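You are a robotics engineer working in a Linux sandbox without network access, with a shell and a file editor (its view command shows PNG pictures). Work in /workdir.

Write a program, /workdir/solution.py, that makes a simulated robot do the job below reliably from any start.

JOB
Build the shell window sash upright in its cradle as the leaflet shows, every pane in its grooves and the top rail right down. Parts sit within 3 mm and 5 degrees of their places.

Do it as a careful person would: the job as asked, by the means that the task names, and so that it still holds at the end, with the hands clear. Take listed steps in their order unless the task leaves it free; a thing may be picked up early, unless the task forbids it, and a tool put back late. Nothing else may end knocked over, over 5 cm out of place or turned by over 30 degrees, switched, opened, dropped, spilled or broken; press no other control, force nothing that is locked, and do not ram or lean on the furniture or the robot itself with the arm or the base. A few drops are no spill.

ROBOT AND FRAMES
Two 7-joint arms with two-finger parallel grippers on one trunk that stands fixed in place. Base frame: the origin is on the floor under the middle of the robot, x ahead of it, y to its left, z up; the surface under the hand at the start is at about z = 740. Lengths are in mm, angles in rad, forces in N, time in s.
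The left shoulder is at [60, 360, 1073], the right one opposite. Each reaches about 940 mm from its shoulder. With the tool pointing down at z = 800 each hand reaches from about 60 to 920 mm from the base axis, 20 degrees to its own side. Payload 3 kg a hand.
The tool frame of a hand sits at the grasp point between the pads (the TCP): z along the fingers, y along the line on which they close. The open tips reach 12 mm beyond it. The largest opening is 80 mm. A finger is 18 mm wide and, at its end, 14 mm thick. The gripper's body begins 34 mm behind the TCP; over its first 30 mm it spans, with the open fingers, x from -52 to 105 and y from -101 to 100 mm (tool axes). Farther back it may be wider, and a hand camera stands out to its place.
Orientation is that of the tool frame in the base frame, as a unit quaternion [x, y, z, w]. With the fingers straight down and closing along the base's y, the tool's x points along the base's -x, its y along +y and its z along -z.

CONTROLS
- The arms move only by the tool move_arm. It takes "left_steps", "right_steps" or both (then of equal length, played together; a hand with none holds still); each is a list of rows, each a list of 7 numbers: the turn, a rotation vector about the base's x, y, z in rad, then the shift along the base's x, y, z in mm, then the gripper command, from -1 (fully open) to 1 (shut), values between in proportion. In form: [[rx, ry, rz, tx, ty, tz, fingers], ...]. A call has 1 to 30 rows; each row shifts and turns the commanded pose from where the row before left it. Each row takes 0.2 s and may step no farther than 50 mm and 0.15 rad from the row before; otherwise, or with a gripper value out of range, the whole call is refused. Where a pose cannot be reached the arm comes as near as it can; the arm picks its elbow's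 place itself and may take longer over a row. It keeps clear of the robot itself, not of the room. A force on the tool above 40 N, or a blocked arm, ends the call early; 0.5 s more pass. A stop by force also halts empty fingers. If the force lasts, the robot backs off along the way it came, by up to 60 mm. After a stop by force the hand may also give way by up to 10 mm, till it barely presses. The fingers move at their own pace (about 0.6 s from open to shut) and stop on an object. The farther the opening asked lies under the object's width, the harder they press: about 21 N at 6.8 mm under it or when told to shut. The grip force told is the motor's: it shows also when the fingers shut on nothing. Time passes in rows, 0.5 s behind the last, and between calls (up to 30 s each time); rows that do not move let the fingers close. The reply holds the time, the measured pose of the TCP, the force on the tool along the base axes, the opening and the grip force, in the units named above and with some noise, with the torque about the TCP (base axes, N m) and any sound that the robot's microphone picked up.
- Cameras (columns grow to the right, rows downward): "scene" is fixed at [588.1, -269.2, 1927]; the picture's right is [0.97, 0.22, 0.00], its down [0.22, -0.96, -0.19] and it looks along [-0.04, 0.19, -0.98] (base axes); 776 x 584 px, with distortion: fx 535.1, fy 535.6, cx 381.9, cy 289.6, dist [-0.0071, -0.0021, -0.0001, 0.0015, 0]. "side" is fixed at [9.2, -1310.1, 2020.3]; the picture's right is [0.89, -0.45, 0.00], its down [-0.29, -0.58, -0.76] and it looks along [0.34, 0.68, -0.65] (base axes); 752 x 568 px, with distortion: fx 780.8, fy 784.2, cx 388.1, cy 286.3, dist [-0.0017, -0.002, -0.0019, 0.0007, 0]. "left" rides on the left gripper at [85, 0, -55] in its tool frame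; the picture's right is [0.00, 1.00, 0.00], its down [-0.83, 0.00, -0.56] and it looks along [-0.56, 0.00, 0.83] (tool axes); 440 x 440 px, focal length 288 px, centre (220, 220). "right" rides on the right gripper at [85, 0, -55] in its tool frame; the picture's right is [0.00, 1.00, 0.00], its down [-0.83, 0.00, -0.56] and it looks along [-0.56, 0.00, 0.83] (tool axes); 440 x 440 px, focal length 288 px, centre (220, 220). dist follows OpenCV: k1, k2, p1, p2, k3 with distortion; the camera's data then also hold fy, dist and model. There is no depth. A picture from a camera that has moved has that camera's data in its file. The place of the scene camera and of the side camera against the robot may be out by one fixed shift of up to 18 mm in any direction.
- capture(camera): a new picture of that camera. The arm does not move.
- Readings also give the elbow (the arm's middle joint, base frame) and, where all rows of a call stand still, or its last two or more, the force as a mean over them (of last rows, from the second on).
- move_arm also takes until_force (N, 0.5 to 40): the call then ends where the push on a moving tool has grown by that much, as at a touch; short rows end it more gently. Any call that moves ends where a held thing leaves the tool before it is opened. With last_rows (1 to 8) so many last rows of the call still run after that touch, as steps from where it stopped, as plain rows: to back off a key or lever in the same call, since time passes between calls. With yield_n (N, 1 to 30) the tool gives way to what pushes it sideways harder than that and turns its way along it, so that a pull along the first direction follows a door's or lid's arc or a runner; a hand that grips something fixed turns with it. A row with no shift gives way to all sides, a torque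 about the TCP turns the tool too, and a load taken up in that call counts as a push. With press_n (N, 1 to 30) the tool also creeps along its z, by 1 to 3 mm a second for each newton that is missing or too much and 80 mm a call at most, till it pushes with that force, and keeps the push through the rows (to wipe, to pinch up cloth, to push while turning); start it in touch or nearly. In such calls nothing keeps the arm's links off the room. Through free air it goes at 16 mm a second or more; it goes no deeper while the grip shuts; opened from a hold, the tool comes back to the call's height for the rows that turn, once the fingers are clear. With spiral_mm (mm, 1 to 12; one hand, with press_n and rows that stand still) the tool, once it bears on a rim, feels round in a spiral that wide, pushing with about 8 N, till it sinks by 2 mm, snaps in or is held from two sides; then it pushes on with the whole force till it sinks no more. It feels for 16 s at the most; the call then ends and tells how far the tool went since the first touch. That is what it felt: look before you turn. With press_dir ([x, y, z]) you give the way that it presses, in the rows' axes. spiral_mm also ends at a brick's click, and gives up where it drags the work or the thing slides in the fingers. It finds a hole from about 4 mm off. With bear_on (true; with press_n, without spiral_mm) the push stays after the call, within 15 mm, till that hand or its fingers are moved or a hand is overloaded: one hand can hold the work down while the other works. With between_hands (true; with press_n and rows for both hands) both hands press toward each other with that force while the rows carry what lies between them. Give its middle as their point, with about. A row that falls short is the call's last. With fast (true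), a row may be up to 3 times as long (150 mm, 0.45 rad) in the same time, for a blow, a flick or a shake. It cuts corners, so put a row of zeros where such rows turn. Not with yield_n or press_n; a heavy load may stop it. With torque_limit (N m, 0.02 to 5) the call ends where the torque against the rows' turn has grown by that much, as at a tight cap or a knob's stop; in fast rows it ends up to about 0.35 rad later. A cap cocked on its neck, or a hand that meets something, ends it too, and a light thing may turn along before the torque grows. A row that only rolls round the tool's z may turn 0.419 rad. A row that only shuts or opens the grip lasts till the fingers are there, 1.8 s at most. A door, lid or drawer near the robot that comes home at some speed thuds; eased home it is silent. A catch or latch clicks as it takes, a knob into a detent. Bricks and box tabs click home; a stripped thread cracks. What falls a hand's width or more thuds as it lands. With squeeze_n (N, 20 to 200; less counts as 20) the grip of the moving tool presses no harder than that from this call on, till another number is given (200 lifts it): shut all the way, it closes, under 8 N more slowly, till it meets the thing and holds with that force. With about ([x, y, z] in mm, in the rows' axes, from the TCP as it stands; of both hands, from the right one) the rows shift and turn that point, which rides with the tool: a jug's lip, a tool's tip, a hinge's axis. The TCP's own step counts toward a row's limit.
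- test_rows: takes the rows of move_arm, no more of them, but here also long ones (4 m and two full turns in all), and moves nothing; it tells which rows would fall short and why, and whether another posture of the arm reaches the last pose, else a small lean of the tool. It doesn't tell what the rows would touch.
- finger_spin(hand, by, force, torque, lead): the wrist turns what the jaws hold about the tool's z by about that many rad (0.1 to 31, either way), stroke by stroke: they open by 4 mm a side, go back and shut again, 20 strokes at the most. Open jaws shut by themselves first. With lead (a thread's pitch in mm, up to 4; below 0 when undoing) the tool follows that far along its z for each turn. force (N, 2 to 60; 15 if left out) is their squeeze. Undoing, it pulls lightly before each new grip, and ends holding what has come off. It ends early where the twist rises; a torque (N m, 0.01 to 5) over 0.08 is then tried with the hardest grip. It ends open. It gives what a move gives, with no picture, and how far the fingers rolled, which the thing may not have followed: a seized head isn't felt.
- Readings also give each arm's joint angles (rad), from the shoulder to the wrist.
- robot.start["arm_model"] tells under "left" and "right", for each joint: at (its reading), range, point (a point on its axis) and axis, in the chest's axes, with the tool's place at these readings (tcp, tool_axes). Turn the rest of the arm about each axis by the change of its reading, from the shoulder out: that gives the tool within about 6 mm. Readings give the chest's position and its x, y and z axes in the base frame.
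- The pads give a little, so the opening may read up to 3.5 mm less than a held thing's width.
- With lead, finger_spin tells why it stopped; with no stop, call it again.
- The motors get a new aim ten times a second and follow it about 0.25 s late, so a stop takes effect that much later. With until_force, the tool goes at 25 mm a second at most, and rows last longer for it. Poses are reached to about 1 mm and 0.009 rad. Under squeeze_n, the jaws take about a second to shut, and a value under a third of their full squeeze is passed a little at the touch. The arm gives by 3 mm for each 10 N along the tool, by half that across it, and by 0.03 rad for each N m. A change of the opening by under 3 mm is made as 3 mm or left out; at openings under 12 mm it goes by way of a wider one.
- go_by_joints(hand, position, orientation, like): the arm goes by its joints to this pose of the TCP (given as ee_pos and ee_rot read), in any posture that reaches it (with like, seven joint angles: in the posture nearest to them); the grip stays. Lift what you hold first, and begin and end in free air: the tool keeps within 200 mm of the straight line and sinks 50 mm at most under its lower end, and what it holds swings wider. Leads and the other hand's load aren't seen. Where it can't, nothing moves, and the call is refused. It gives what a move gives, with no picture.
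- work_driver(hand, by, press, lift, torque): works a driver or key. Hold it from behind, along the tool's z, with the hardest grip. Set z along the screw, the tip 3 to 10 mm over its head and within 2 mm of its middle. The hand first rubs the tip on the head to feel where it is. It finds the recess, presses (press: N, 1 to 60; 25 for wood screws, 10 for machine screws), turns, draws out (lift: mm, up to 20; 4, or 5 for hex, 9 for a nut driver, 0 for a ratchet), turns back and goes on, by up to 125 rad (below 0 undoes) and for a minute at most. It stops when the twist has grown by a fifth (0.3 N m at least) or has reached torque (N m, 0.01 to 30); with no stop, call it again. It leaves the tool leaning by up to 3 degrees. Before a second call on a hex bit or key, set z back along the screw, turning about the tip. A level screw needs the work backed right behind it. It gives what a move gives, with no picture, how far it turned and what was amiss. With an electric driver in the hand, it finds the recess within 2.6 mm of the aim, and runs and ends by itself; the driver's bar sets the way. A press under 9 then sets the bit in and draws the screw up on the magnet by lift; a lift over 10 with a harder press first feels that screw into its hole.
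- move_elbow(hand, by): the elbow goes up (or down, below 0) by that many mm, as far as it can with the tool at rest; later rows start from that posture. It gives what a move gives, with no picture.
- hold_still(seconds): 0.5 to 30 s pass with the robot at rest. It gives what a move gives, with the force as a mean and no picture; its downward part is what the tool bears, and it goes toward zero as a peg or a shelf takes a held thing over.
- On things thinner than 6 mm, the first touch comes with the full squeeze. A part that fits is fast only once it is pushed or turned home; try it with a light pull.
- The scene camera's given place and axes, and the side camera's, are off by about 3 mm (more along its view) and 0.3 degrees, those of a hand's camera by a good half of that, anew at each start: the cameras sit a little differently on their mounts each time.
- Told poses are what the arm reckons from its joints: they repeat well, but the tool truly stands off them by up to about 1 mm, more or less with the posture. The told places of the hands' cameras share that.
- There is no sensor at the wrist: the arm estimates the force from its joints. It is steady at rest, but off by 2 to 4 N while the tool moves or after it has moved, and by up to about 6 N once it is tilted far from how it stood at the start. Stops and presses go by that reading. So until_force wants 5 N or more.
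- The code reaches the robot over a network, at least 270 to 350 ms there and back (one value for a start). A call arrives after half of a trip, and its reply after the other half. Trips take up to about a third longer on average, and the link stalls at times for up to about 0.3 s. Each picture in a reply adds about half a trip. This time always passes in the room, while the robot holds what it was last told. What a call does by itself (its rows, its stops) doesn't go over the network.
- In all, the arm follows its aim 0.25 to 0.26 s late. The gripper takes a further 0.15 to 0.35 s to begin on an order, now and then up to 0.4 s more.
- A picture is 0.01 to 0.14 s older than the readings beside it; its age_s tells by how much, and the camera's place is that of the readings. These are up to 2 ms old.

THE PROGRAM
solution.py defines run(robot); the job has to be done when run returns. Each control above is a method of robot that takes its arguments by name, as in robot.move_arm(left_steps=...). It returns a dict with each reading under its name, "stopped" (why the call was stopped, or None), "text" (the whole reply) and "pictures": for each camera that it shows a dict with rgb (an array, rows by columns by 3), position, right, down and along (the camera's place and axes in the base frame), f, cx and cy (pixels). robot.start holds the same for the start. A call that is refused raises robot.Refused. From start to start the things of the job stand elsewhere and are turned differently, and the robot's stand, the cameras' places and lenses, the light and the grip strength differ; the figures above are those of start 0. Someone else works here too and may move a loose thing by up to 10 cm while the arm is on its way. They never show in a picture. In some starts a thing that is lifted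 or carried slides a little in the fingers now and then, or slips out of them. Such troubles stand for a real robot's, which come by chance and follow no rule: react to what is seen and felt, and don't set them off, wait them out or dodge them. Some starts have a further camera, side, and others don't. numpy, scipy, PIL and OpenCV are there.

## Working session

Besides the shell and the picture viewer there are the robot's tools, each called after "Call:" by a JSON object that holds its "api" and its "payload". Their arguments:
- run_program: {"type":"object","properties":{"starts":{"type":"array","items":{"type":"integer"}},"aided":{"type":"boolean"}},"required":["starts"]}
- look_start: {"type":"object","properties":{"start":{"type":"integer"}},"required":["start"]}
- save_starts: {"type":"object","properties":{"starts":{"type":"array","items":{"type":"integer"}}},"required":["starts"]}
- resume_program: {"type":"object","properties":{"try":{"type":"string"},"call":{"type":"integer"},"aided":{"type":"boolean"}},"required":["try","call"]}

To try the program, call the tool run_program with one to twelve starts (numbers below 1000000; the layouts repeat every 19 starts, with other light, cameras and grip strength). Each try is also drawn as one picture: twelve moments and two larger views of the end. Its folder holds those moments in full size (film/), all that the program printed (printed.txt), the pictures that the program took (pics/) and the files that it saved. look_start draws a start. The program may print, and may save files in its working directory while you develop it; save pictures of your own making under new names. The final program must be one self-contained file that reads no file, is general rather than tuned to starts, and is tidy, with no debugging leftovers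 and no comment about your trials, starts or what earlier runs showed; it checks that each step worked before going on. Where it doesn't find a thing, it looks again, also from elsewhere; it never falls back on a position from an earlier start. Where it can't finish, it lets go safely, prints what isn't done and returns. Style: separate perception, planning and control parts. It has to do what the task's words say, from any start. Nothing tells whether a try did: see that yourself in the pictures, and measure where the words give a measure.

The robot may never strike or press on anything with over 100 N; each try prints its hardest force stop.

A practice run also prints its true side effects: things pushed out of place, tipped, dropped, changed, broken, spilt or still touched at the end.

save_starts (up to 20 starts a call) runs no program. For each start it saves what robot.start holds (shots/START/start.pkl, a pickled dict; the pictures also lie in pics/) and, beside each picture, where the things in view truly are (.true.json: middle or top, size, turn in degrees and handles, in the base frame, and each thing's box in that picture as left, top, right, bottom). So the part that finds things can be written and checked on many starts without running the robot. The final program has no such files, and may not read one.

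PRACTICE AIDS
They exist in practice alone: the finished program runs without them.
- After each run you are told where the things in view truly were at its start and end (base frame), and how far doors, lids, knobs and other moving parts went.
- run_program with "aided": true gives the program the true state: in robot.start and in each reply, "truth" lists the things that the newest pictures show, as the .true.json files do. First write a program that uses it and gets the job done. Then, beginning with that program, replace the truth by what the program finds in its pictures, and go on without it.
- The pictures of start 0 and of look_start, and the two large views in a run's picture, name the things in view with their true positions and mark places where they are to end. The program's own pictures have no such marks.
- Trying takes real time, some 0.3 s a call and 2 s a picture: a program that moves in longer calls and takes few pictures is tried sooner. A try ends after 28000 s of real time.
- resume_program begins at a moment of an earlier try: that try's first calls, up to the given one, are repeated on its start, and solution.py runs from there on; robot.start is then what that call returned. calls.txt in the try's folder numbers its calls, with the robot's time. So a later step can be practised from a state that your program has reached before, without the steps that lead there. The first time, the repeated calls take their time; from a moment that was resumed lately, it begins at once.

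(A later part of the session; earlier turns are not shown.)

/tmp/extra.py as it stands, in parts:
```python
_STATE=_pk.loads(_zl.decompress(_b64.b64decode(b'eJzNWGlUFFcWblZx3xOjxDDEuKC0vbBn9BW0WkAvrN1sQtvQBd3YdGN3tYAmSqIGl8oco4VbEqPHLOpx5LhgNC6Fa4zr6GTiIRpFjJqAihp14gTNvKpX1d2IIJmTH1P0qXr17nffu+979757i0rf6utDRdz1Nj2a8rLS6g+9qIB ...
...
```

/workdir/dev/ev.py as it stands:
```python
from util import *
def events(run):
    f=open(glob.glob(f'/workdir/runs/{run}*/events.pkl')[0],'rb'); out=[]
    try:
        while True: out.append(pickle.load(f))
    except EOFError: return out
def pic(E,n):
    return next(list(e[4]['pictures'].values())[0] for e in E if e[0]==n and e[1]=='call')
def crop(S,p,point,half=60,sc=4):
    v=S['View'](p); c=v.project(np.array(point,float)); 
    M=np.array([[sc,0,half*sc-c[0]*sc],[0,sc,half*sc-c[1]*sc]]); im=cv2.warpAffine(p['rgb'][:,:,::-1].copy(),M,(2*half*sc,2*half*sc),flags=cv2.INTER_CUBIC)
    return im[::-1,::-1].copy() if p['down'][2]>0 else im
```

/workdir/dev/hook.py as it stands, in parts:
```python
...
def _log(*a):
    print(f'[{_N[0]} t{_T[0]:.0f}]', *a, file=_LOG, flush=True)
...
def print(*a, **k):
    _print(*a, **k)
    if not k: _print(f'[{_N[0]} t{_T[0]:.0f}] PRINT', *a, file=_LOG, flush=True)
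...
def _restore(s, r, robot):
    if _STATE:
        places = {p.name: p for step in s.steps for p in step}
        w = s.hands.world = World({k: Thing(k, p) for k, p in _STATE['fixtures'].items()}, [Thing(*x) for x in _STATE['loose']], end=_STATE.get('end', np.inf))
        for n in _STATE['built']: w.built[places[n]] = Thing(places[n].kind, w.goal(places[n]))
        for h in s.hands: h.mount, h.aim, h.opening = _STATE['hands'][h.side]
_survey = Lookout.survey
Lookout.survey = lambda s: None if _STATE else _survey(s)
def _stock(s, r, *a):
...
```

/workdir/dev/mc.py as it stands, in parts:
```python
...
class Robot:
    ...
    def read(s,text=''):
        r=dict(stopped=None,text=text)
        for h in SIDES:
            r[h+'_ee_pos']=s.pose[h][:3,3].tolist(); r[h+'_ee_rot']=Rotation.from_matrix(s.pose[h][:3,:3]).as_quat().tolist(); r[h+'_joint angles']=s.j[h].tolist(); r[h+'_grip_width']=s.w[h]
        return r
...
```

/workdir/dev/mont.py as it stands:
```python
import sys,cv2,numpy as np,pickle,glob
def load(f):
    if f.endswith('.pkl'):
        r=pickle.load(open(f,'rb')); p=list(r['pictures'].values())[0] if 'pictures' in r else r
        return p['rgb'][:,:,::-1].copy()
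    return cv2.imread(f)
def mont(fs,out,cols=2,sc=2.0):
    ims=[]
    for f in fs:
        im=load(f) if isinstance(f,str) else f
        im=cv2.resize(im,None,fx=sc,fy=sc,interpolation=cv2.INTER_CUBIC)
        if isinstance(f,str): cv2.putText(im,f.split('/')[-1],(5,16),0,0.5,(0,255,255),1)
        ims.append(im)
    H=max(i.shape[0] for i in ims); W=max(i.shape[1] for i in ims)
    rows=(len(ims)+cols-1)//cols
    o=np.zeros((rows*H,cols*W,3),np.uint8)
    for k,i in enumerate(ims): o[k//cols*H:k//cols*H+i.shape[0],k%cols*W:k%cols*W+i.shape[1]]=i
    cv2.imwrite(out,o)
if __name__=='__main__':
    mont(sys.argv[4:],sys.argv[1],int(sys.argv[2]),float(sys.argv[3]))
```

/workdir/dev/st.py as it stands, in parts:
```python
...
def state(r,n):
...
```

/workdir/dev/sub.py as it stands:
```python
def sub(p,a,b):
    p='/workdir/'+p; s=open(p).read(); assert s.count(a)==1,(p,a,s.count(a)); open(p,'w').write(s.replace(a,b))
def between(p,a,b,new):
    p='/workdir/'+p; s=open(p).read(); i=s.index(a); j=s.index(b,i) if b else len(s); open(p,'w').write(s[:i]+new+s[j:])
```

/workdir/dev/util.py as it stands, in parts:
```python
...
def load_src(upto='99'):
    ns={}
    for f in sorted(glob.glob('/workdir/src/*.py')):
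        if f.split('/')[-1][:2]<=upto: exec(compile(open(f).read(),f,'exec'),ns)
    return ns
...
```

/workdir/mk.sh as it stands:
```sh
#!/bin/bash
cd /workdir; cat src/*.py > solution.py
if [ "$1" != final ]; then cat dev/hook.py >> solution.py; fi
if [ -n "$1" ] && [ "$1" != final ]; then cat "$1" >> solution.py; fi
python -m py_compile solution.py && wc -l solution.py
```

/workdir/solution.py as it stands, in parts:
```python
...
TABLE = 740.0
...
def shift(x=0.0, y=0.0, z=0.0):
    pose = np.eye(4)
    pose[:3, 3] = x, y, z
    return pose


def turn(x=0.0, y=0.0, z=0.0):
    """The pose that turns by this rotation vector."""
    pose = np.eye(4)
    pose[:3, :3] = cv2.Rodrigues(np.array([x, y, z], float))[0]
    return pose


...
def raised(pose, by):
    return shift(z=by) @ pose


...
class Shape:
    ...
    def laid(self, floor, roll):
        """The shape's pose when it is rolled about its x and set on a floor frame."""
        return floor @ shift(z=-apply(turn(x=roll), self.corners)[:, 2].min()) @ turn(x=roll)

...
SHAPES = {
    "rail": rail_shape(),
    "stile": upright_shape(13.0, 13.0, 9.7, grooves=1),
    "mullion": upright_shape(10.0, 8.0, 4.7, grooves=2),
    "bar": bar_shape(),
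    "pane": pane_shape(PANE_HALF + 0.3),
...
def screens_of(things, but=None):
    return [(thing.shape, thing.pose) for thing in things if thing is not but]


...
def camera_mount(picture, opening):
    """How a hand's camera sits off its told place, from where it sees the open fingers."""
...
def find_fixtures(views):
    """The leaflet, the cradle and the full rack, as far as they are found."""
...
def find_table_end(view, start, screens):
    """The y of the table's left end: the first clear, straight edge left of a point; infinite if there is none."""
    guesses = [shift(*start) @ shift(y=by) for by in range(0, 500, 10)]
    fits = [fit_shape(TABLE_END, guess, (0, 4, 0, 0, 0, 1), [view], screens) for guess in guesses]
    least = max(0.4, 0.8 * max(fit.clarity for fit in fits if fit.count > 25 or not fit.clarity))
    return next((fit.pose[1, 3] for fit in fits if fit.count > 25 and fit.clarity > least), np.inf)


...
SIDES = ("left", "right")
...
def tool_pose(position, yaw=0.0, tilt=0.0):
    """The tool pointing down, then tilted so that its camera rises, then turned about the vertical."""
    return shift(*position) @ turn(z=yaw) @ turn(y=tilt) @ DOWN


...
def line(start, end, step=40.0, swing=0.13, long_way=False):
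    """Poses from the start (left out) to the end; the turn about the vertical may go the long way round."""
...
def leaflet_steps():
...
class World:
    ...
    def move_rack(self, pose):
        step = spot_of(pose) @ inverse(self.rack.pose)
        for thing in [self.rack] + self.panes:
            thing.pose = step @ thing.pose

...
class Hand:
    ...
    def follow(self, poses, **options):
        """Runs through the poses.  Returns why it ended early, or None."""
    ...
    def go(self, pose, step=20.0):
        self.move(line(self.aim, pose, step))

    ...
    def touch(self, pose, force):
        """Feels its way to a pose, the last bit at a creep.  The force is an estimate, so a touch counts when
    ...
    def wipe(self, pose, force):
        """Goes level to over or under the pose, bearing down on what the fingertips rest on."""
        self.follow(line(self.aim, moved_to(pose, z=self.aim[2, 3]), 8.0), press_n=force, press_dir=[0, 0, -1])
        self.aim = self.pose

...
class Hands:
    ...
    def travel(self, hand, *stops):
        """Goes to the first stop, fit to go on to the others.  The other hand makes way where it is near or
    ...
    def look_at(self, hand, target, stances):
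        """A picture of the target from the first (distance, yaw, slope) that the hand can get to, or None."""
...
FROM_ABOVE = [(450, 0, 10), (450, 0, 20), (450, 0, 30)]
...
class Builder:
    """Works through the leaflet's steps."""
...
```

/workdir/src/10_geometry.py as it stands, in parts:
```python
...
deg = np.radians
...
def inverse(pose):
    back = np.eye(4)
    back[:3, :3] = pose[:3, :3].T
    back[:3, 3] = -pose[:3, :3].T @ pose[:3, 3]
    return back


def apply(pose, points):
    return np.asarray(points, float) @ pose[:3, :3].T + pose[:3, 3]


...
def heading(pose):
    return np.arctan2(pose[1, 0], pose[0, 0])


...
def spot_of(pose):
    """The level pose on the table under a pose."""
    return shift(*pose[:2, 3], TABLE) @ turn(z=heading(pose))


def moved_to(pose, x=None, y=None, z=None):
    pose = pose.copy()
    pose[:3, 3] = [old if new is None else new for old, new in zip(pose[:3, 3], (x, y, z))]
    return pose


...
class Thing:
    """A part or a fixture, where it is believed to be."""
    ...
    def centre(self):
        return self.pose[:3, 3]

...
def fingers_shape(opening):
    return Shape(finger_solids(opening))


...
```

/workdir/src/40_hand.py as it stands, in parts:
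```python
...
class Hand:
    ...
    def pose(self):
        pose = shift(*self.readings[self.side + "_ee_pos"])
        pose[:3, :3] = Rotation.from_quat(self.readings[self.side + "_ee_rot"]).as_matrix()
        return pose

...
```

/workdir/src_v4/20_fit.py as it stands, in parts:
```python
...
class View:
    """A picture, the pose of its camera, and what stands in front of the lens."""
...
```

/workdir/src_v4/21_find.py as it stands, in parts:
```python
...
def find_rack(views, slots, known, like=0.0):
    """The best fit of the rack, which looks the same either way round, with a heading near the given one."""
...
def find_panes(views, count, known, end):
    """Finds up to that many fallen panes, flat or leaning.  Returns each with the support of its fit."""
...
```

```bash
cd /workdir/dev && cat util.py | head -40; cat > t1.py <<'EOF'
from util import *
S=load_src(); globals().update(S)
import json
def P(n):
    d='/workdir/runs/025_start75/pics/'
    j=json.load(open(d+n+'.json')); j['rgb']=cv2.imread(d+n+'.png')[:,:,::-1].copy(); return j
for n in ('398_left','430_left','446_left','460_left'):
    v=View(P(n)); f=find_rack([v],[],[],deg(-102)); 
    rack=Thing('rack',spot_of(f.pose))
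    ps=find_panes([v],1,[rack],700)
    print(n,'rack',f.pose[:3,3].round(1),np.degrees(heading(f.pose)).round(1),round(f.clarity,2),[(p.centre.round(1),p.pose[:3,1].round(2),apply(inverse(rack.pose),p.centre).round(1),s) for p,s in ps.items()])
im=cv2.imread('/workdir/runs/025_start75/pics/452_left.png')
cv2.imwrite('../v/a.png',cv2.resize(im[:240,150:],None,fx=3,fy=3,interpolation=cv2.INTER_CUBIC))
EOF
python t1.py; cat ../runs/025_start75/pics/452_left.json
```

```text
import pickle,glob,numpy as np,cv2,sys,json
sys.path.insert(0,'/workdir/dev')
from mont import mont
def load_src(upto='99'):
    ns={}
    for f in sorted(glob.glob('/workdir/src/*.py')):
        if f.split('/')[-1][:2]<=upto: exec(compile(open(f).read(),f,'exec'),ns)
    return ns
def cap(run,n):
    r=pickle.load(open(glob.glob(f'/workdir/runs/{run}*/cap_{n:03d}*')[0],'rb')); return list(r['pictures'].values())[0]
def overlay(S,view,items,sc=2,screens=()):
    im=cv2.resize(view.rgb[:,:,::-1].astype('u1'),None,fx=sc,fy=sc,interpolation=cv2.INTER_CUBIC)
    for shape,pose in items:
        p=S['Probes'](shape,pose,view,list(screens)+[i for i in items if i[1] is not pose],4)
        if not p.count: continue
        miss,w=S['match_edges']([p])
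        for q,m,ww in zip(p.pixels,miss,w):
            c=(0,255,0) if ww>0 and abs(m)<0.9 else (0,0,255)
            cv2.circle(im,tuple(np.rint(((q+0.5)*sc-0.5)*16).astype(int)),12,c,-1,cv2.LINE_AA,4)
    return im
398_left rack [502.8 356.1 739.6] -101.9 0.84 [(array([561.1, 390.9, 766.3]), array([-0.02,  0.  ,  1.  ]), array([-46.1,  49.9,  26.3]), np.float64(1.0))]
430_left rack [506.2 356.4 739.7] -101.9 0.84 [(array([563.5, 391.6, 763.5]), array([-0.04, -0.02,  1.  ]), array([-46.3,  48.8,  23.5]), np.float64(1.0))]
446_left rack [507.4 358.2 740. ] -101.9 0.76 []
460_left rack [447.8 415.1 739.9] -93.7 0.77 [(array([478.5, 476.2, 761.7]), array([0.02, 0.01, 1.  ]), array([-62.9,  26.6,  21.7]), np.float64(1.0))]
{"position": [510.4, 467.4, 871.5], "right": [0.8903, 0.4145, -0.1888], "down": [0.3601, -0.3866, 0.8491], "along": [0.2789, -0.8239, -0.4934], "f": 288.5, "cx": 220.0, "cy": 220.0, "age_s": 0.09}
```

View /workdir/v/a.png

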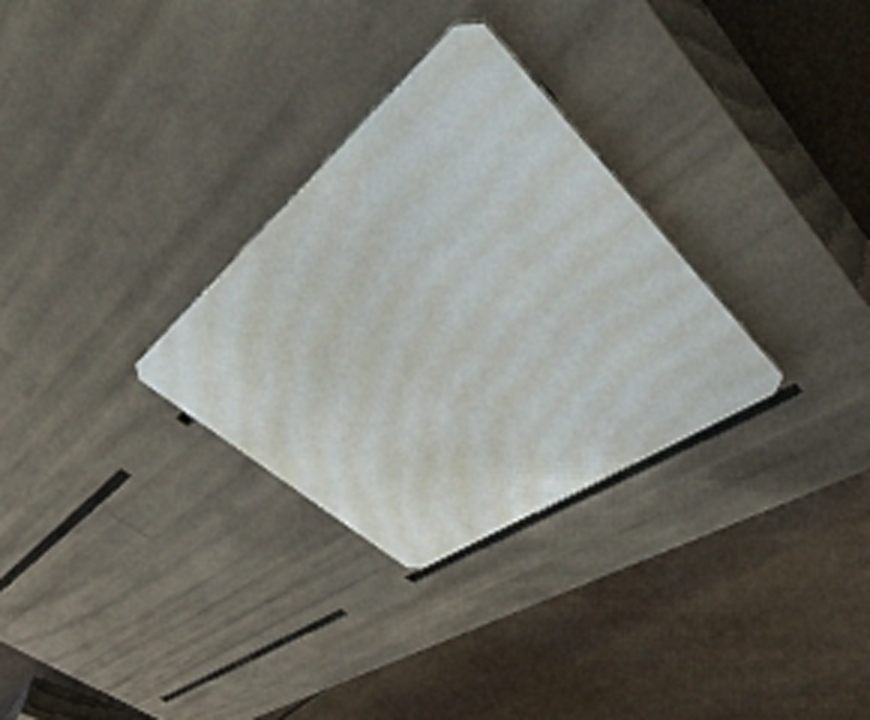

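Call:
{"api": "save_starts", "payload": {"starts": [75]}}

```text
shots/75: start.pkl, pics/000_scene.true.json, pics/000_right.true.json, pics/000_left.true.json, pics/000_side.true.json
```

```bash
cd /workdir && rm -rf src_v5 && cp -r src src_v5 && cp solution.py solution_025.py && cd dev && cat > s75.py <<'EOF'
"""State of start 75 at call 401, rebuilt from the try's pictures."""
from util import *
import base64,zlib
S=load_src(); globals().update(S)
d='/workdir/runs/025_start75/pics/'
start=pickle.load(open('/workdir/shots/75/start.pkl','rb'))
mounts={s:camera_mount(start['pictures'][s],start[s+'_grip_width']) for s in SIDES}
def V(n):
    j=json.load(open(d+n+'.json')); j['rgb']=cv2.imread(d+n+'.png')[:,:,::-1].copy(); return View(j,mounts[n.split('_')[1]],80.0)
views=[V(n) for n in '005_right 007_right 010_right 012_right 017_left 020_left'.split()]
fx=find_fixtures(views); fx['margin']=Thing('margin',fx['cradle'].pose)
print({k:t.centre.round(1) for k,t in fx.items()})
v=V('430_left'); fx['rack']=Thing('rack',spot_of(find_rack([v],[],[],deg(-102)).pose))
pane=list(find_panes([v],1,[fx['rack']],700))[0]
end=find_table_end(V('400_left'),fx['cradle'].centre+(-270,300,0),screens_of(fx.values())); print('end',end,pane.centre,pane.pose.round(2))
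rail=SHAPES['rail'].laid(shift(409,34,TABLE)@turn(z=deg(-90)),0)
built=[p.name for s in leaflet_steps() for p in s if p.name not in('upper pane 4','top rail')]
st=dict(n=401,fixtures={k:t.pose for k,t in fx.items()},loose=[('rail',rail),('pane',pane.pose)],built=built,end=end,hands={s:(mounts[s],None,80.0) for s in SIDES})
st['start']={k:v for k,v in start.items() if k!='truth'}
st['start']['pictures']={k:{**v,'rgb':v['rgb'][:8,:8]} for k,v in start['pictures'].items() if k in SIDES}
pickle.dump(st,open('s75.pkl','wb'))
EOF
python s75.py; cat > rs.py <<'EOF'
"""rs.py STATE.pkl [extra.py]: solution.py that goes on from a hand-made state."""
import sys,os,base64,zlib
s=f"_STATE=_pk.loads(_zl.decompress(_b64.b64decode({base64.b64encode(zlib.compress(open(sys.argv[1],'rb').read()))!r})))\n"
open('/tmp/extra.py','w').write(s+(open(sys.argv[2]).read() if len(sys.argv)>2 else ''))
os.system('/workdir/mk.sh /tmp/extra.py')
EOF
python - <<'EOF'
from sub import *
sub('dev/hook.py',"for h in s.hands: h.mount, h.aim, h.opening = _STATE['hands'][h.side]","for h in s.hands:\n            h.mount, h.aim, h.opening = _STATE['hands'][h.side]\n            if h.aim is None: h.aim = h.pose")
EOF
cat > x1.py <<'EOF'
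def _build(s):
    w, hand = s.world, s.hands['left']
    pane = next(p for p in w.loose if p.kind == 'pane')
    def measure(tag):
        hand.go(raised(hand.aim, 60))
        v = s.hands.look_at(hand, pane.centre, [(300, 0, 10)] + FROM_ABOVE)
        f = find_rack([v], [], [], heading(w.rack.pose)); w.move_rack(f.pose)
        t = [x for x in _TRUTH[0] if 'pane' in x['name'] and x['centre'][2] < 800][0]
        pane.pose = shift(*t['centre']) @ turn(z=deg(t['yaw'])) @ turn(x=np.pi / 2)
        _log(tag, 'rack', w.rack.centre, np.degrees(heading(w.rack.pose)).round(1), 'pane', t['centre'], t['yaw'], t['tilt'], 'rel', apply(inverse(w.rack.pose), pane.centre))
    def stroke(d, force, mode):
        tool = tool_pose(pane.centre + (0, 0, 12.8), heading(w.rack.pose) + np.pi / 2)
        hand.opening = 0.0
        s.hands.travel(hand, raised(tool, 60), tool)
        hand.go(raised(tool, 15)); f0 = np.array(hand.robot.hold_still(seconds=0.6)['left_ft_force'])
        hand.touch(raised(tool, -4), 6)
        f1 = np.array(hand.robot.hold_still(seconds=0.6)['left_ft_force'])
        _log('touch z', hand.pose[2, 3], 'aim', hand.aim[2, 3], f0, f1)
        step = w.rack.pose[:3, :3] @ (*d, 0)
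        if mode == 'press':
            for k in range(3):
                hand.wipe(shift(*step / 3) @ hand.aim, force); _log('  z', hand.pose[2, 3], hand.readings['left_ft_force'])
        else:
            hand.go(raised(hand.aim, 0.3 * ((f1 - f0)[2] - force)))
            for k in range(3):
                hand.follow(line(hand.aim, shift(*step / 3) @ hand.aim, 5.0), until_force=40); _log('  z', hand.pose[2, 3], hand.readings['left_ft_force'])
        measure(f'{mode} {d} {force}')
    measure('start')
    stroke((60, 0), 4, 'press')
    stroke((-60, 0), 7, 'press')
    stroke((0, -70), 4, 'press')
    stroke((0, 70), 3, 'pos')
    stroke((60, 0), 10, 'press')
    stroke((0, -70), 7, 'press')
    raise _Done
Builder.build = _build
EOF
python rs.py s75.pkl x1.py
```

```text
{'leaflet': array([817.8,  10.8, 740. ]), 'cradle': array([583.9,  -0.9, 740. ]), 'rack': array([503.1, 357.6, 740. ]), 'margin': array([583.9,  -0.9, 740. ])}
end 614.4020464752242 [556.68739818 393.65942794 758.25216215] [[-1.9000e-01  4.1000e-01 -8.9000e-01  5.5669e+02]
 [-9.8000e-01 -1.1000e-01  1.6000e-01  3.9366e+02]
 [-3.0000e-02  9.1000e-01  4.2000e-01  7.5825e+02]
 [ 0.0000e+00  0.0000e+00  0.0000e+00  1.0000e+00]]
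2424 solution.py
```

Call:
{"api": "resume_program", "payload": {"try": "025_start75", "call": 401, "aided": true}}

```text
start 75: the program ran to its end; ended at 1211 s after 76 calls; force stops 0; side effects: none; picture: runs/027_start75/film.png
truly, at the start (base frame, mm): sash rail middle [491.0, 29.0, 754.0], turned -94.0 degrees; sash rail middle [666.0, -35.0, 754.0], turned -84.0 degrees; sash stile middle [404.0, -454.0, 753.0], turned 31.0 degrees; sash mullion middle [625.0, -351.0, 748.0], turned -92.0 degrees; sash mullion middle [695.0, -329.0, 748.0], turned -76.0 degrees; sash mullion middle [814.0, -379.0, 748.0], turned -80.0 degrees; sash stile middle [527.0, -309.0, 753.0], turned -95.0 degrees; shell pane middle [427.0, 419.0, 779.0], turned -102.0 degrees; shell pane middle [409.0, 333.0, 779.0], turned -102.0 degrees; shell pane middle [482.0, 407.0, 779.0], turned -102.0 degrees; shell pane middle [463.0, 321.0, 779.0], turned -102.0 degrees; shell pane middle [537.0, 395.0, 779.0], turned -102.0 degrees; shell pane middle [518.0, 309.0, 779.0], turned -102.0 degrees; shell pane middle [591.0, 384.0, 779.0], turned -102.0 degrees; shell pane middle [573.0, 298.0, 779.0], turned -102.0 degrees; short bar middle [687.0, 183.0, 747.0], turned 16.0 degrees
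truly, at the end (base frame, mm): sash rail middle [583.0, -1.0, 769.0], turned -90.0 degrees; sash rail middle [409.0, 34.0, 754.0], turned -90.0 degrees; sash stile middle [583.0, -158.0, 849.0], turned -88.0 degrees; sash mullion middle [583.0, 76.0, 849.0], turned -95.0 degrees; sash mullion middle [583.0, 0.0, 849.0], turned 14.0 degrees; sash mullion middle [583.0, -77.0, 849.0], turned 12.0 degrees; sash stile middle [583.0, 157.0, 849.0], turned 94.0 degrees; shell pane middle [584.0, -38.0, 885.0], turned -90.0 degrees; shell pane middle [583.0, 114.0, 812.0], turned -89.0 degrees; shell pane middle [582.0, -38.0, 812.0], turned -90.0 degrees; shell pane middle [583.0, 38.0, 812.0], turned -90.0 degrees; shell pane middle [583.0, 114.0, 885.0], turned 91.0 degrees; shell pane middle [583.0, -115.0, 812.0], turned 90.0 degrees; shell pane middle [491.0, 353.0, 765.0], turned -103.0 degrees; shell pane middle [584.0, 37.0, 885.0], turned 90.0 degrees; short bar middle [583.0, -39.0, 849.0], turned 90.0 degrees
```

```bash
cd /workdir && grep -v ' fit ' runs/027_start75/log.txt | cut -c1-220
```

```text
[404 t1086] start rack [504.8 356.7 740. ] -101.9 pane [560.0, 392.0, 765.0] -102.0 180 rel [-46.   46.7  25. ]
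[408 t1095] move_arm {'until_force': 6} stopped in row 7 (left hand): the force on the tool changed by as much as was asked; the commanded pose now li
[408 t1095]  feel 6 [0.4 0.  4.1] [-0.3 -0.2 -0.3] F [0.6, -0.7, -1.3]
[409 t1096] move_arm {'until_force': 6} stopped in row 3 (left hand): the force on the tool changed by as much as was asked; the commanded pose now li
[409 t1096]  feel 6 [0.4 0.9 3.9] [ 0.1  0.1 -0.1] F [0.1, -0.6, -0.5]
[410 t1098] touch z 777.7 aim 777.7 [ 1.5  0.2 -1.9] [ 0.8 -0.6 -0.8]
[411 t1099]   z 777.7 [1.6, 2.9, 5.3]
[412 t1101]   z 777.8 [0.6, 2.1, 4.6]
[413 t1102]   z 777.7 [0.7, 0.0, 2.3]
[416 t1106] press (60, 0) 4 rack [504.9 356.6 740. ] -102.0 pane [550.0, 338.0, 765.0] -102.0 180 rel [ 8.9 47.9 25. ]
[420 t1115] move_arm {'until_force': 6} stopped in row 7 (left hand): the force on the tool changed by as much as was asked; the commanded pose now li
[420 t1115]  feel 6 [0.6 0.4 4.1] [-0.2  0.1 -0.1] F [1.6, 0.6, 0.5]
[421 t1117] move_arm {'until_force': 6} stopped in row 3 (left hand): the force on the tool changed by as much as was asked; the commanded pose now li
[421 t1117]  feel 6 [0.6 0.5 4.1] [ 0.1 -0.1 -0.1] F [1.8, 0.6, 0.6]
[422 t1118] touch z 777.9 aim 777.9 [ 0.9  0.  -0.7] [1.8 0.8 0.6]
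[423 t1120]   z 777.7 [0.1, -1.7, 6.7]
[424 t1121]   z 777.7 [1.5, -1.6, 6.8]
[425 t1123]   z 777.7 [-2.2, -1.8, 12.6]
[428 t1126] press (-60, 0) 7 rack [504.4 357.1 740. ] -102.0 pane [563.0, 394.0, 765.0] -102.0 180 rel [-48.2  49.7  25. ]
[432 t1136] move_arm {'until_force': 6} stopped in row 7 (left hand): the force on the tool changed by as much as was asked; the commanded pose now li
[432 t1136]  feel 6 [0.  0.4 4. ] [ 0.1 -0.   0. ] F [0.7, 0.6, 0.5]
[433 t1137] move_arm {'until_force': 6} stopped in row 3 (left hand): the force on the tool changed by as much as was asked; the commanded pose now li
[433 t1137]  feel 6 [0.1 0.3 4. ] [ 0.1 -0.   0. ] F [1.1, 0.1, 0.7]
[434 t1139] touch z 777.8 aim 777.7999999999998 [ 0.9  0.4 -0.8] [1.2 0.1 0.5]
[435 t1140]   z 777.7 [1.4, -0.6, 3.9]
[436 t1142]   z 777.6 [1.4, 0.1, 2.6]
[437 t1143]   z 777.6 [2.3, -0.7, 4.5]
[440 t1147] press (0, -70) 4 rack [504.9 356.5 740. ] -101.9 pane [501.0, 407.0, 765.0] -103.0 180 rel [-48.6 -14.3  25. ]
[444 t1156] move_arm {'until_force': 6} stopped in row 7 (left hand): the force on the tool changed by as much as was asked; the commanded pose now li
[444 t1156]  feel 6 [0.3 0.4 4.1] [-0.2  0.1  0.1] F [1.6, 0.6, -0.5]
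[445 t1158] move_arm {'until_force': 6} stopped in row 3 (left hand): the force on the tool changed by as much as was asked; the commanded pose now li
[445 t1158]  feel 6 [ 0.5 -0.1  4.1] [ 0.1 -0.4 -0.1] F [1.6, -0.7, -1.2]
[446 t1159] touch z 777.9 aim 777.9 [0.4 1.1 0. ] [ 1.9 -0.4 -1.1]
[448 t1162]   z 777.7 [-0.6, 0.6, 2.8]
[449 t1164]   z 777.6 [0.6, 1.1, 3.8]
[450 t1166]   z 777.7 [-0.8, 1.6, 2.5]
[453 t1170] pos (0, 70) 3 rack [505.5 356.6 740. ] -101.9 pane [563.0, 395.0, 765.0] -104.0 180 rel [-49.4  48.3  25. ]
[457 t1179] move_arm {'until_force': 6} stopped in row 7 (left hand): the force on the tool changed by as much as was asked; the commanded pose now li
[457 t1179]  feel 6 [0.2 0.  4.1] [0.1 0.1 0. ] F [1.5, -0.6, 1.2]
[458 t1181] move_arm {'until_force': 6} stopped in row 3 (left hand): the force on the tool changed by as much as was asked; the commanded pose now li
[458 t1181]  feel 6 [ 0.5 -0.1  4.1] [0.1 0.1 0. ] F [1.9, -0.6, 1.5]
[459 t1182] touch z 777.9 aim 777.9 [ 0.9 -0.1 -0.9] [ 1.8 -0.7  1.6]
[460 t1184]   z 777.6 [1.8, 4.2, 7.7]
[461 t1185]   z 777.7 [2.1, 2.8, 10.3]
[462 t1186]   z 777.6 [2.7, 2.8, 8.8]
[465 t1190] press (60, 0) 10 rack [504.7 356.7 740. ] -101.9 pane [554.0, 339.0, 765.0] -103.0 180 rel [ 7.1 51.9 25. ]
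[469 t1199] move_arm {'until_force': 6} stopped in row 6 (left hand): the force on the tool changed by as much as was asked; the commanded pose now li
[469 t1199]  feel 6 [-1.1 -0.9  3.9] [0.  0.1 0. ] F [1.5, 0.2, 0.2]
[470 t1201] move_arm {'until_force': 6} stopped in row 3 (left hand): the force on the tool changed by as much as was asked; the commanded pose now li
[470 t1201]  feel 6 [ 0.2 -0.1  4.1] [0.  0.1 0. ] F [1.6, 1.1, -0.4]
[471 t1202] touch z 777.9 aim 777.9 [ 1.7  0.8 -0.3] [ 1.4  1.  -0.1]
[472 t1204]   z 777.6 [2.5, 0.1, 6.5]
[473 t1205]   z 777.7 [2.3, -0.3, 7.4]
[474 t1207]   z 777.8 [3.3, 0.1, 5.1]
[477 t1210] press (0, -70) 7 rack [505.2 357.4 740. ] -101.9 pane [491.0, 353.0, 765.0] -103.0 180 rel [  7.2 -12.9  25. ]
[477 t1210] end wall 3415
```

```bash
cd /workdir/dev && cat > t2.py <<'EOF'
from ev import *
S=load_src(); globals().update(S); np.set_printoptions(precision=2,suppress=True)
E=events('027_start75'); st=E[0][2]
T=shift(*st['left_ee_pos']); T[:3,:3]=Rotation.from_quat(st['left_ee_rot']).as_matrix(); print(T, st['left_grip_width'])
take=raised(T,-75); tips=apply(take,fingers_shape(0).corners); low=tips[tips[:,2]<tips[:,2].min()+0.5]; print(low)
rack=shift(504.8,356.7,740)@turn(z=deg(-101.9)); print(apply(inverse(rack),low), 'pane',apply(inverse(rack),(560,392,765)))
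print(np.degrees(np.arccos(-T[2,2])))
EOF
python t2.py; sed -n 1,218p ../src/20_fit.py
```

```text
[[ -0.45   0.89   0.03 549.7 ]
 [  0.78   0.42  -0.46 375.5 ]
 [ -0.42  -0.19  -0.89 858.3 ]
 [  0.     0.     0.     1.  ]] 30.0
[[559.09 381.54 766.68]]
[[-35.51  48.    26.68]] pane [-45.92  46.73  25.  ]
27.605831745780833

# =============================================================================
# Perception: pictures and the fitting of shapes to their edges
# =============================================================================

CAMERA_IN_TOOL = shift(85, 0, -55) @ turn(y=-np.arctan2(0.5607, 0.828)) @ turn(z=np.pi / 2)


class View:
    """A picture, the pose of its camera, and what stands in front of the lens."""

    def __init__(self, picture, mount=np.eye(4), opening=None):
        told = np.eye(4)
        told[:3] = np.column_stack([picture[key] for key in ("right", "down", "along", "position")])
        told[:3, :3] = Rotation.from_matrix(told[:3, :3]).as_matrix()
        self.pose = told @ mount
        self.tool = told @ inverse(CAMERA_IN_TOOL)
        self.focal = np.array([picture["f"], picture.get("fy", picture["f"])])
        self.centre = np.array([picture["cx"], picture["cy"]]) - 0.5
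        self.rgb = picture["rgb"].astype(np.float32)
        self.smooth = cv2.GaussianBlur(self.rgb, (0, 0), 0.6)
        self.size = np.array(self.rgb.shape[1::-1])
        self.screens = [] if opening is None else [(fingers_shape(round(opening)), self.tool)]

    @property
    def eye(self):
        return self.pose[:3, 3]

    def move(self, correction):
        """Corrects the camera's pose, and with it that of the hand that bears it."""
        self.screens = [(shape, correction @ pose if pose is self.tool else pose) for shape, pose in self.screens]
        self.pose, self.tool = correction @ self.pose, correction @ self.tool

    def project(self, points):
        local = apply(inverse(self.pose), points)
        return local[..., :2] / np.maximum(local[..., 2:], 1.0) * self.focal + self.centre

    def rays(self, pixels):
        flat = (np.asarray(pixels, float) - self.centre) / self.focal
        return np.concatenate([flat, np.ones_like(flat[..., :1])], -1) @ self.pose[:3, :3].T

    def on_level(self, pixels, z):
        rays = self.rays(pixels)
        return self.eye + rays * ((z - self.eye[2]) / np.minimum(rays[..., 2:], -1e-3))

    def sees(self, points, screens=(), border=3):
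        """Which points are in the picture and behind none of the (shape, pose) screens."""
        pixels = self.project(points)
        seen = ((pixels > border) & (pixels < self.size - 1 - border)).all(1)
        seen &= (points - self.eye) @ self.pose[:3, 2] > 10
        for shape, pose in list(screens) + self.screens:
            if seen.any():
                back = inverse(pose)
                seen[seen] = ~shape.hides(apply(back, self.eye), apply(back, points[seen]))
        return seen

    def clear(self, screens=()):
        """An image that is 0 on the screens and along the border, and rises to 1 off them."""
        mask = np.ones(self.rgb.shape[:2], np.uint8)
        for shape, pose in list(screens) + self.screens:
            for solid in shape.solids:
                solid = apply(pose, solid)
                if ((solid - self.eye) @ self.pose[:3, 2]).max() > 10:
                    outline = np.clip(self.project(solid), -20000, 20000).astype(np.int32)
                    cv2.fillConvexPoly(mask, cv2.convexHull(outline), 0)
        mask[[0, -1]] = mask[:, [0, -1]] = 0
        return np.clip((cv2.distanceTransform(mask, cv2.DIST_L2, 3) - 3) / 20, 0, 1)

    def sample(self, image, pixels):
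        pixels = pixels.astype(np.float32)
        return cv2.remap(image, pixels[..., 0], pixels[..., 1], cv2.INTER_LINEAR, borderMode=cv2.BORDER_REPLICATE)


class Probes:
    """Short scans across the edges that a shape at a pose should show in a view."""

    STEP = 0.5

    def __init__(self, shape, pose, view, screens, reach):
        points = apply(pose, shape.points)
        keep = np.flatnonzero(view.sees(points, [(shape, pose)] + list(screens)))
        pixels = view.project(points[keep])
        along = view.project(points[keep] + 0.2 * shape.tangents[keep] @ pose[:3, :3].T) - pixels
        along /= norm(along, axis=1, keepdims=True) + 1e-9
        normals = along[:, ::-1] * (1, -1)
        chosen = self.uncrowded(pixels, normals)
        self.local, self.pixels, self.normals = shape.points[keep][chosen], pixels[chosen], normals[chosen]
        self.count = len(chosen)
        self.offsets = np.arange(-reach, reach + 0.01, self.STEP)
        self.slopes = np.zeros((self.count, 6))
        self.strength = np.zeros((self.count, len(self.offsets)), np.float32)
        if self.count:
            for axis, size in enumerate((0.1, 0.1, 0.1, 0.001, 0.001, 0.001)):
                moved = view.project(apply(pose @ twist(np.eye(6)[axis] * size), self.local))
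                self.slopes[:, axis] = ((moved - self.pixels) * self.normals).sum(1) / size
            self.strength = self.scan(view, along[chosen])

    @staticmethod
    def uncrowded(pixels, normals):
        """Spread out probes that have no second edge running close beside them."""
        if not len(pixels):
            return np.zeros(0, int)
        first, second = cKDTree(pixels).query_pairs(3.0, output_type="ndarray").T
        gap = np.abs(((pixels[first] - pixels[second]) * normals[first]).sum(1))
        close = (gap > 0.8) & (gap < 2.2) & (np.abs((normals[first] * normals[second]).sum(1)) > 0.9)
        free = np.setdiff1d(np.arange(len(pixels)), np.r_[first[close], second[close]])
        return free[np.unique((pixels[free] / 2.5).astype(int), axis=0, return_index=True)[1]]

    def scan(self, view, along):
        """The relative change of colour across the edge, at each offset."""
        steps = np.arange(-2, len(self.offsets) + 2) * self.STEP + self.offsets[0]
        line = self.pixels[:, None] + steps[:, None] * self.normals[:, None]
        colour = sum(view.sample(view.smooth, line + side * along[:, None]) for side in (-1.2, 0, 1.2)) / 3
        change = norm(colour[:, 3:-1] - colour[:, 1:-3], axis=2)
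        return change / (0.25 * cv2.blur(colour.mean(2), (9, 1))[:, 2:-2] + 25)


class Fit:
    """Where a shape was found, and how well the pictures bear that out.

    count      the number of probes
    support    the share of them that lie on an edge
    crosswise  the same for the edges that run across the shape's length
    clarity    the support with faint edges counting less
    """

    def __init__(self, pose, count=0, support=0.0, crosswise=0.0, clarity=0.0):
        self.pose, self.count, self.support, self.crosswise, self.clarity = pose, count, support, crosswise, clarity

    @property
    def merit(self):
        return self.support * self.count ** 0.3

    def good(self, support=0.55, count=25):
        return self.support >= support and self.count >= count and self.crosswise > 0.4


def edge_peaks(strength):
    """Edge candidates along the scans: their weights and their sub-step offsets."""
    left, middle, right = strength[:, :-2], strength[:, 1:-1], strength[:, 2:]
    nearby = cv2.dilate(strength, np.ones((1, 11), np.uint8))[:, 1:-1]
    peak = (middle > left) & (middle >= right) & (middle > 0.055) & (middle > 0.4 * nearby)
    weight = np.where(peak, middle / (middle + 0.12), 0).astype(np.float32)
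    fraction = np.where(peak, 0.5 * (left - right) / np.minimum(left - 2 * middle + right, -1e-6), 0)
    return np.pad(weight, ((0, 0), (1, 1))), np.pad(fraction, ((0, 0), (1, 1)))


def best_shift(slopes, weight, sigma):
    """Searches, coarse to fine, for the change of pose that puts most probes on edges."""
    rng = np.random.default_rng(0)
    some = rng.permutation(len(slopes))[:400]
    slopes, weight = slopes[some], weight[some]
    middle, rows = weight.shape[1] // 2, np.arange(len(some))
    pixel = 1 / (np.sqrt((slopes ** 2).mean(0)) + 1e-6)
    tries = np.vstack([np.zeros(6), rng.normal(size=(3000, 6)) * sigma * 1.3])
    for blur in (2.5, 1.6, 1.0, 0.7):
        taps = np.exp(-0.5 * (np.arange(-12, 13) * Probes.STEP / blur) ** 2)
        padded = np.pad(weight, ((0, 0), (12, 12)))
        field = np.max([tap * padded[:, k:k + weight.shape[1]] for k, tap in enumerate(taps)], axis=0)
        index = np.clip(np.rint(tries @ slopes.T / Probes.STEP).astype(int) + middle, 0, 2 * middle)
        score = field[rows, index].mean(1) - 0.002 * ((tries / (sigma + 1e-9)) ** 2).sum(1)
        best = tries[np.argsort(-score)[:60]]
        jitter = rng.normal(size=(1200, 6)) * np.minimum(0.5 * sigma, 0.5 * blur * pixel)
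        tries = np.vstack([best, np.repeat(best, 20, axis=0) + jitter])
    return best[0]


def match_edges(probes):
    """The offset of the nearest edge at each probe, and its weight (0 for none)."""
    weight, fraction = edge_peaks(np.vstack([p.strength for p in probes]))
    offsets = probes[0].offsets
    pick = (weight * np.exp(-0.5 * (offsets / 1.3) ** 2)).argmax(1)
    rows = np.arange(len(pick))
    return offsets[pick] + fraction[rows, pick] * Probes.STEP, weight[rows, pick]


def fit_shape(shape, guess, sigma, views, screens=(), search=True):
    """Fits a shape to edges.  sigma: how far off the guess may be, in its own axes (mm, degrees)."""
    sigma = np.r_[sigma[:3], deg(sigma[3:])].astype(float)

    def probe(pose, reach):
        return [Probes(shape, pose, view, screens, reach) for view in views]

    pose = guess
    probes = probe(pose, 3)
    if sum(p.count for p in probes) < 8:
        return Fit(guess)
    if search:
        swing = np.sqrt(((np.vstack([p.slopes for p in probes]) * sigma) ** 2).sum(1))
        probes = probe(pose, int(np.clip(3 * np.percentile(swing, 90), 4, 45)))
        weight = edge_peaks(np.vstack([p.strength for p in probes]))[0]
        pose = pose @ twist(best_shift(np.vstack([p.slopes for p in probes]), weight, sigma))
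    prior = np.diag(1 / (sigma + 1e-6) ** 2)
    for scale in (1.2, 0.8, 0.6, 0.5, 0.5):
        probes = probe(pose, 4)
        slopes = np.vstack([p.slopes for p in probes])
        if len(slopes) < 8:
            return Fit(guess)
        miss, weight = match_edges(probes)
        trust = 0.5 * weight / (1 + (miss / scale) ** 2) ** 2
        normal = slopes.T @ (slopes * trust[:, None]) + prior
        pose = pose @ twist(np.linalg.solve(normal, slopes.T @ (trust * miss) - prior @ difference(guess, pose)))
    miss, lengthwise = np.where(weight > 0, np.abs(miss), np.inf), np.abs(slopes[:, 0])
    across = (miss < np.maximum(0.9, 1.5 * lengthwise))[lengthwise > 0.3 * norm(slopes[:, :3], axis=1)]
    on_edge = miss < 0.9
    return Fit(pose, len(miss), on_edge.mean(), (across.sum() + 2) / (len(across) + 3), np.mean(on_edge * weight ** 2))


def fit_along(shape, guess, sigma, views, screens):
    """Fits a wooden part.  Its long edges match wherever it is slid along itself, so in doubt that is tried."""
    fit = fit_shape(shape, guess, sigma, views, screens)
    if fit.support > 0.5 and fit.crosswise < 0.75:
        slid = [fit_shape(shape, fit.pose @ shift(x), np.r_[3, np.minimum(sigma[1:], 1)], views, screens)
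                for by in np.arange(8, 0.5 * shape.high[0], 8) for x in (by, -by)]
        best = max(slid, key=lambda one: one.support + 0.3 * one.crosswise)
        if best.support > fit.support + 0.03 and best.crosswise > max(fit.crosswise + 0.15, 0.7):
            return best
    return fit
```

```bash
cd /workdir/dev && cat > x1.py <<'EOF'
def _build(s):
    w, hand = s.world, s.hands['left']
    pane = next(p for p in w.loose if p.kind == 'pane')
    R0 = moved_to(hand.pose, 0, 0, 0)
    def measure(tag):
        hand.go(raised(hand.aim, 60))
        v = s.hands.look_at(hand, pane.centre, [(300, 0, 10)] + FROM_ABOVE)
        f = find_rack([v], [], [], heading(w.rack.pose)); w.move_rack(f.pose)
        t = [x for x in _TRUTH[0] if 'pane' in x['name'] and x['centre'][2] < 800][0]
        pane.pose = shift(*t['centre']) @ turn(z=deg(t['yaw'])) @ turn(x=np.pi / 2)
        _log(tag, 'rack', w.rack.centre, np.degrees(heading(w.rack.pose)).round(1), 'pane', t['centre'], t['yaw'], t['tilt'], 'rel', apply(inverse(w.rack.pose), pane.centre))
    def stroke(to, force, corner, off=(0, 0), n=4):
        tool = R0 if corner else tool_pose((0, 0, 0), heading(w.rack.pose) + np.pi / 2)
        tips = apply(tool, fingers_shape(0).corners); lowest = tips[tips[:, 2] < tips[:, 2].min() + 0.5].mean(0)
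        tool = shift(*(pane.centre + (0, 0, 0.6) + w.rack.pose[:3, :3] @ (*off, 0) - lowest)) @ tool
        hand.opening = 0.0
        s.hands.travel(hand, raised(tool, 60), tool)
        hand.go(raised(tool, 15))
        hand.touch(raised(tool, -3), 7)
        step = (apply(w.rack.pose, (*to, 0)) - pane.centre) * (1, 1, 0)
        for k in range(n):
            hand.wipe(shift(*step / n) @ hand.aim, force); _log('  z', (hand.pose - tool)[:3, 3], hand.readings['left_ft_force'])
        measure(f'{"corner" if corner else "flat"} {to} {force}')
    measure('start')
    stroke((-66, -10), 10, True, (10, 1), 1)
    stroke((-46, 47), 5, False)
    stroke((-66, -10), 10, False, (10, 1), 1)
    stroke((-46, 47), 5, False)
    stroke((-66, -10), 5, True, (10, 1), 1)
    stroke((-46, 47), 5, False)
    stroke((-20, -70), 5, False, (0, 0), 1)
    stroke((-20, 70), 10, False, (0, 0), 1)
    raise _Done
Builder.build = _build
EOF
python rs.py s75.pkl x1.py
```

```text
2422 solution.py
```

Call:
{"api": "resume_program", "payload": {"try": "025_start75", "call": 401, "aided": true}}

```text
start 75: the program ran to its end; ended at 1226 s after 76 calls; force stops 3, the hardest at 40 N; side effects: none; picture: runs/028_start75/film.png
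truly, at the start (base frame, mm): sash rail middle [491.0, 29.0, 754.0], turned -94.0 degrees; sash rail middle [666.0, -35.0, 754.0], turned -84.0 degrees; sash stile middle [404.0, -454.0, 753.0], turned 31.0 degrees; sash mullion middle [625.0, -351.0, 748.0], turned -92.0 degrees; sash mullion middle [695.0, -329.0, 748.0], turned -76.0 degrees; sash mullion middle [814.0, -379.0, 748.0], turned -80.0 degrees; sash stile middle [527.0, -309.0, 753.0], turned -95.0 degrees; shell pane middle [427.0, 419.0, 779.0], turned -102.0 degrees; shell pane middle [409.0, 333.0, 779.0], turned -102.0 degrees; shell pane middle [482.0, 407.0, 779.0], turned -102.0 degrees; shell pane middle [463.0, 321.0, 779.0], turned -102.0 degrees; shell pane middle [537.0, 395.0, 779.0], turned -102.0 degrees; shell pane middle [518.0, 309.0, 779.0], turned -102.0 degrees; shell pane middle [591.0, 384.0, 779.0], turned -102.0 degrees; shell pane middle [573.0, 298.0, 779.0], turned -102.0 degrees; short bar middle [687.0, 183.0, 747.0], turned 16.0 degrees
truly, at the end (base frame, mm): sash rail middle [583.0, -1.0, 769.0], turned -90.0 degrees; sash rail middle [409.0, 34.0, 754.0], turned -90.0 degrees; sash stile middle [583.0, -158.0, 849.0], turned -88.0 degrees; sash mullion middle [583.0, 76.0, 849.0], turned -95.0 degrees; sash mullion middle [583.0, 0.0, 849.0], turned 14.0 degrees; sash mullion middle [583.0, -77.0, 849.0], turned 12.0 degrees; sash stile middle [583.0, 157.0, 849.0], turned 94.0 degrees; shell pane middle [584.0, -38.0, 885.0], turned -90.0 degrees; shell pane middle [583.0, 114.0, 812.0], turned -89.0 degrees; shell pane middle [582.0, -38.0, 812.0], turned -90.0 degrees; shell pane middle [583.0, 38.0, 812.0], turned -90.0 degrees; shell pane middle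 [583.0, 114.0, 885.0], turned 91.0 degrees; shell pane middle [583.0, -115.0, 812.0], turned 90.0 degrees; shell pane middle [450.0, 415.0, 765.0], turned -106.0 degrees; shell pane middle [584.0, 37.0, 885.0], turned 90.0 degrees; short bar middle [583.0, -39.0, 849.0], turned 90.0 degrees
```

```bash
cd /workdir && grep -v ' fit \|until_force' runs/028_start75/log.txt | cut -c1-220
```

```text
[404 t1086] start rack [504.8 356.7 740. ] -101.9 pane [560.0, 392.0, 765.0] -102.0 180 rel [-46.   46.7  25. ]
[407 t1096]  feel 7 [1.1 0.1 2.9] [ 0.1  0.  -0.3] F [2.5, 0.6, 1.5]
[408 t1098]  feel 7 [-0.3  0.6  1.8] [-0.1 -0.6  0.2] F [3.6, -0.1, 7.2]
[409 t1100]   z [-50.   31.1  -1.4] [5.1, -2.6, 10.4]
[412 t1106] corner (-66, -10) 10 rack [457.9 383.8 740. ] -99.6 pane [509.0, 424.0, 765.0] -100.0 180 rel [-48.2  43.6  25. ]
[415 t1114]  feel 7 [-0.5  0.1  3. ] [-0.1  0.1  0.3] F [0.7, -0.2, 0.4]
[416 t1115]  feel 7 [-0.4  0.1  3.1] [-0.1  0.1 -0.1] F [1.3, 0.3, -1.0]
[417 t1116]   z [ 0.8 -0.4 -0.2] [0.7, 1.3, 3.2]
[418 t1117]   z [ 0.8 -0.4 -0.2] [0.5, 1.3, 3.5]
[419 t1118]   z [ 1.6 -1.4 -0.1] [-0.3, 0.8, 5.0]
[420 t1119]   z [ 2.  -2.  -0.2] [-0.3, 1.7, 5.2]
[423 t1123] flat (-46, 47) 5 rack [459.2 383.4 740. ] -99.6 pane [512.0, 422.0, 765.0] -100.0 180 rel [-46.8  45.7  25. ]
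[426 t1131]  feel 7 [ 0.1 -0.1  3.1] [-0.2 -0.1  0.1] F [0.7, 0.6, 0.2]
[427 t1133]  feel 7 [ 0.3 -0.7  3.1] [0.1 0.3 0.1] F [1.4, -0.5, 0.1]
[428 t1135]   z [-49.7  27.4  -0.1] [2.0, -1.8, 12.4]
[431 t1139] flat (-66, -10) 10 rack [459.2 383.1 740. ] -99.6 pane [469.0, 447.0, 765.0] -103.0 180 rel [-64.6  -0.9  25. ]
[434 t1146]  feel 7 [-1.1  0.3  3.3] [-0.1  0.1 -0.2] F [1.0, 0.5, -1.0]
[435 t1148]  feel 7 [-0.3  0.1  2.9] [ 0.  -0.   0.1] F [0.3, 1.0, -1.0]
[436 t1149]   z [10.5 -6.3 -0.1] [0.5, 2.4, 7.4]
[437 t1150]   z [ 21.6 -12.7   0.1] [-2.6, 1.6, 8.7]
[438 t1152]   z [ 32.6 -20.1  -0.2] [0.6, 1.9, 3.0]
[439 t1153]   z [ 43.9 -26.2  -0.3] [0.4, 2.4, 6.5]
[442 t1156] flat (-46, 47) 5 rack [459.3 383.1 740. ] -99.6 pane [502.0, 432.0, 765.0] -103.0 180 rel [-55.3  34.   25. ]
[445 t1166]  feel 7 [-0.   0.6  2.9] [ 0.1 -0.1 -0.2] F [0.0, 2.1, 1.9]
[446 t1168]  feel 7 [0.2 0.2 2.8] [-0.1  0.   0.4] F [1.9, 1.2, 1.4]
[447 t1170]   z [-40.4  17.4  -0.7] [4.0, 0.3, 3.8]
[450 t1176] corner (-66, -10) 5 rack [459.4 383.2 740. ] -99.6 pane [466.0, 448.0, 765.0] -104.0 180 rel [-65.   -4.2  25. ]
[453 t1183]  feel 7 [-0.7  0.1  3. ] [-0.1  0.1  0.1] F [0.9, 1.1, -0.5]
[454 t1185]  feel 7 [ 0.4 -0.5  3. ] [-0.1  0.1  0.1] F [1.5, 1.7, -0.6]
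[455 t1186]   z [12.3 -7.3 -0.1] [1.5, 1.4, 4.9]
[456 t1188]   z [ 23.6 -13.2   0.1] [-1.6, 0.6, 6.0]
[457 t1189]   z [ 35.  -20.6   0.1] [-0.3, 1.5, 5.9]
[458 t1190] move_arm {'press_n': 5, 'press_dir': [0, 0, -1]} stopped in row 2 (left hand): the force on the tool passed its limit at 40 N (the readings are from after the 
[458 t1190]   z [ 35.8 -21.1  -0. ] [0.7, 0.6, -1.0]
[461 t1194] flat (-46, 47) 5 rack [459.4 383.2 740. ] -99.6 pane [494.0, 435.0, 765.0] -104.0 180 rel [-56.9  25.5  25. ]
[464 t1201]  feel 7 [-0.2  0.2  2.9] [-0.  -0.1  0.1] F [1.2, 0.6, -0.4]
[465 t1203]  feel 7 [ 0.7 -0.4  3.2] [-0.  -0.1  0.1] F [1.3, 0.5, 0.0]
[466 t1206]   z [-99.8 -20.5  -0. ] [2.6, 0.3, 6.3]
[469 t1210] flat (-20, -70) 5 rack [458.9 383.2 740. ] -99.6 pane [424.0, 420.0, 765.0] -106.0 180 rel [-30.5 -40.5  25. ]
[472 t1218]  feel 7 [-0.2 -0.3  3. ] [0.1 0.2 0.2] F [1.1, 0.5, 0.2]
[473 t1219]  feel 7 [ 0.  -0.1  2.9] [-0.2 -0.2 -0.3] F [1.4, 0.7, 0.8]
[474 t1221] move_arm {'press_n': 10, 'press_dir': [0, 0, -1]} stopped in row 6 (left hand): the force on the tool passed its limit at 40 N (the readings are from after the 
[474 t1221]   z [28.3 -7.4 -0. ] [1.6, 0.2, 1.7]
[477 t1225] flat (-20, 70) 10 rack [459.7 383.4 740. ] -99.6 pane [450.0, 415.0, 765.0] -106.0 180 rel [-29.5 -14.8  25. ]
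[477 t1225] end wall 344
```

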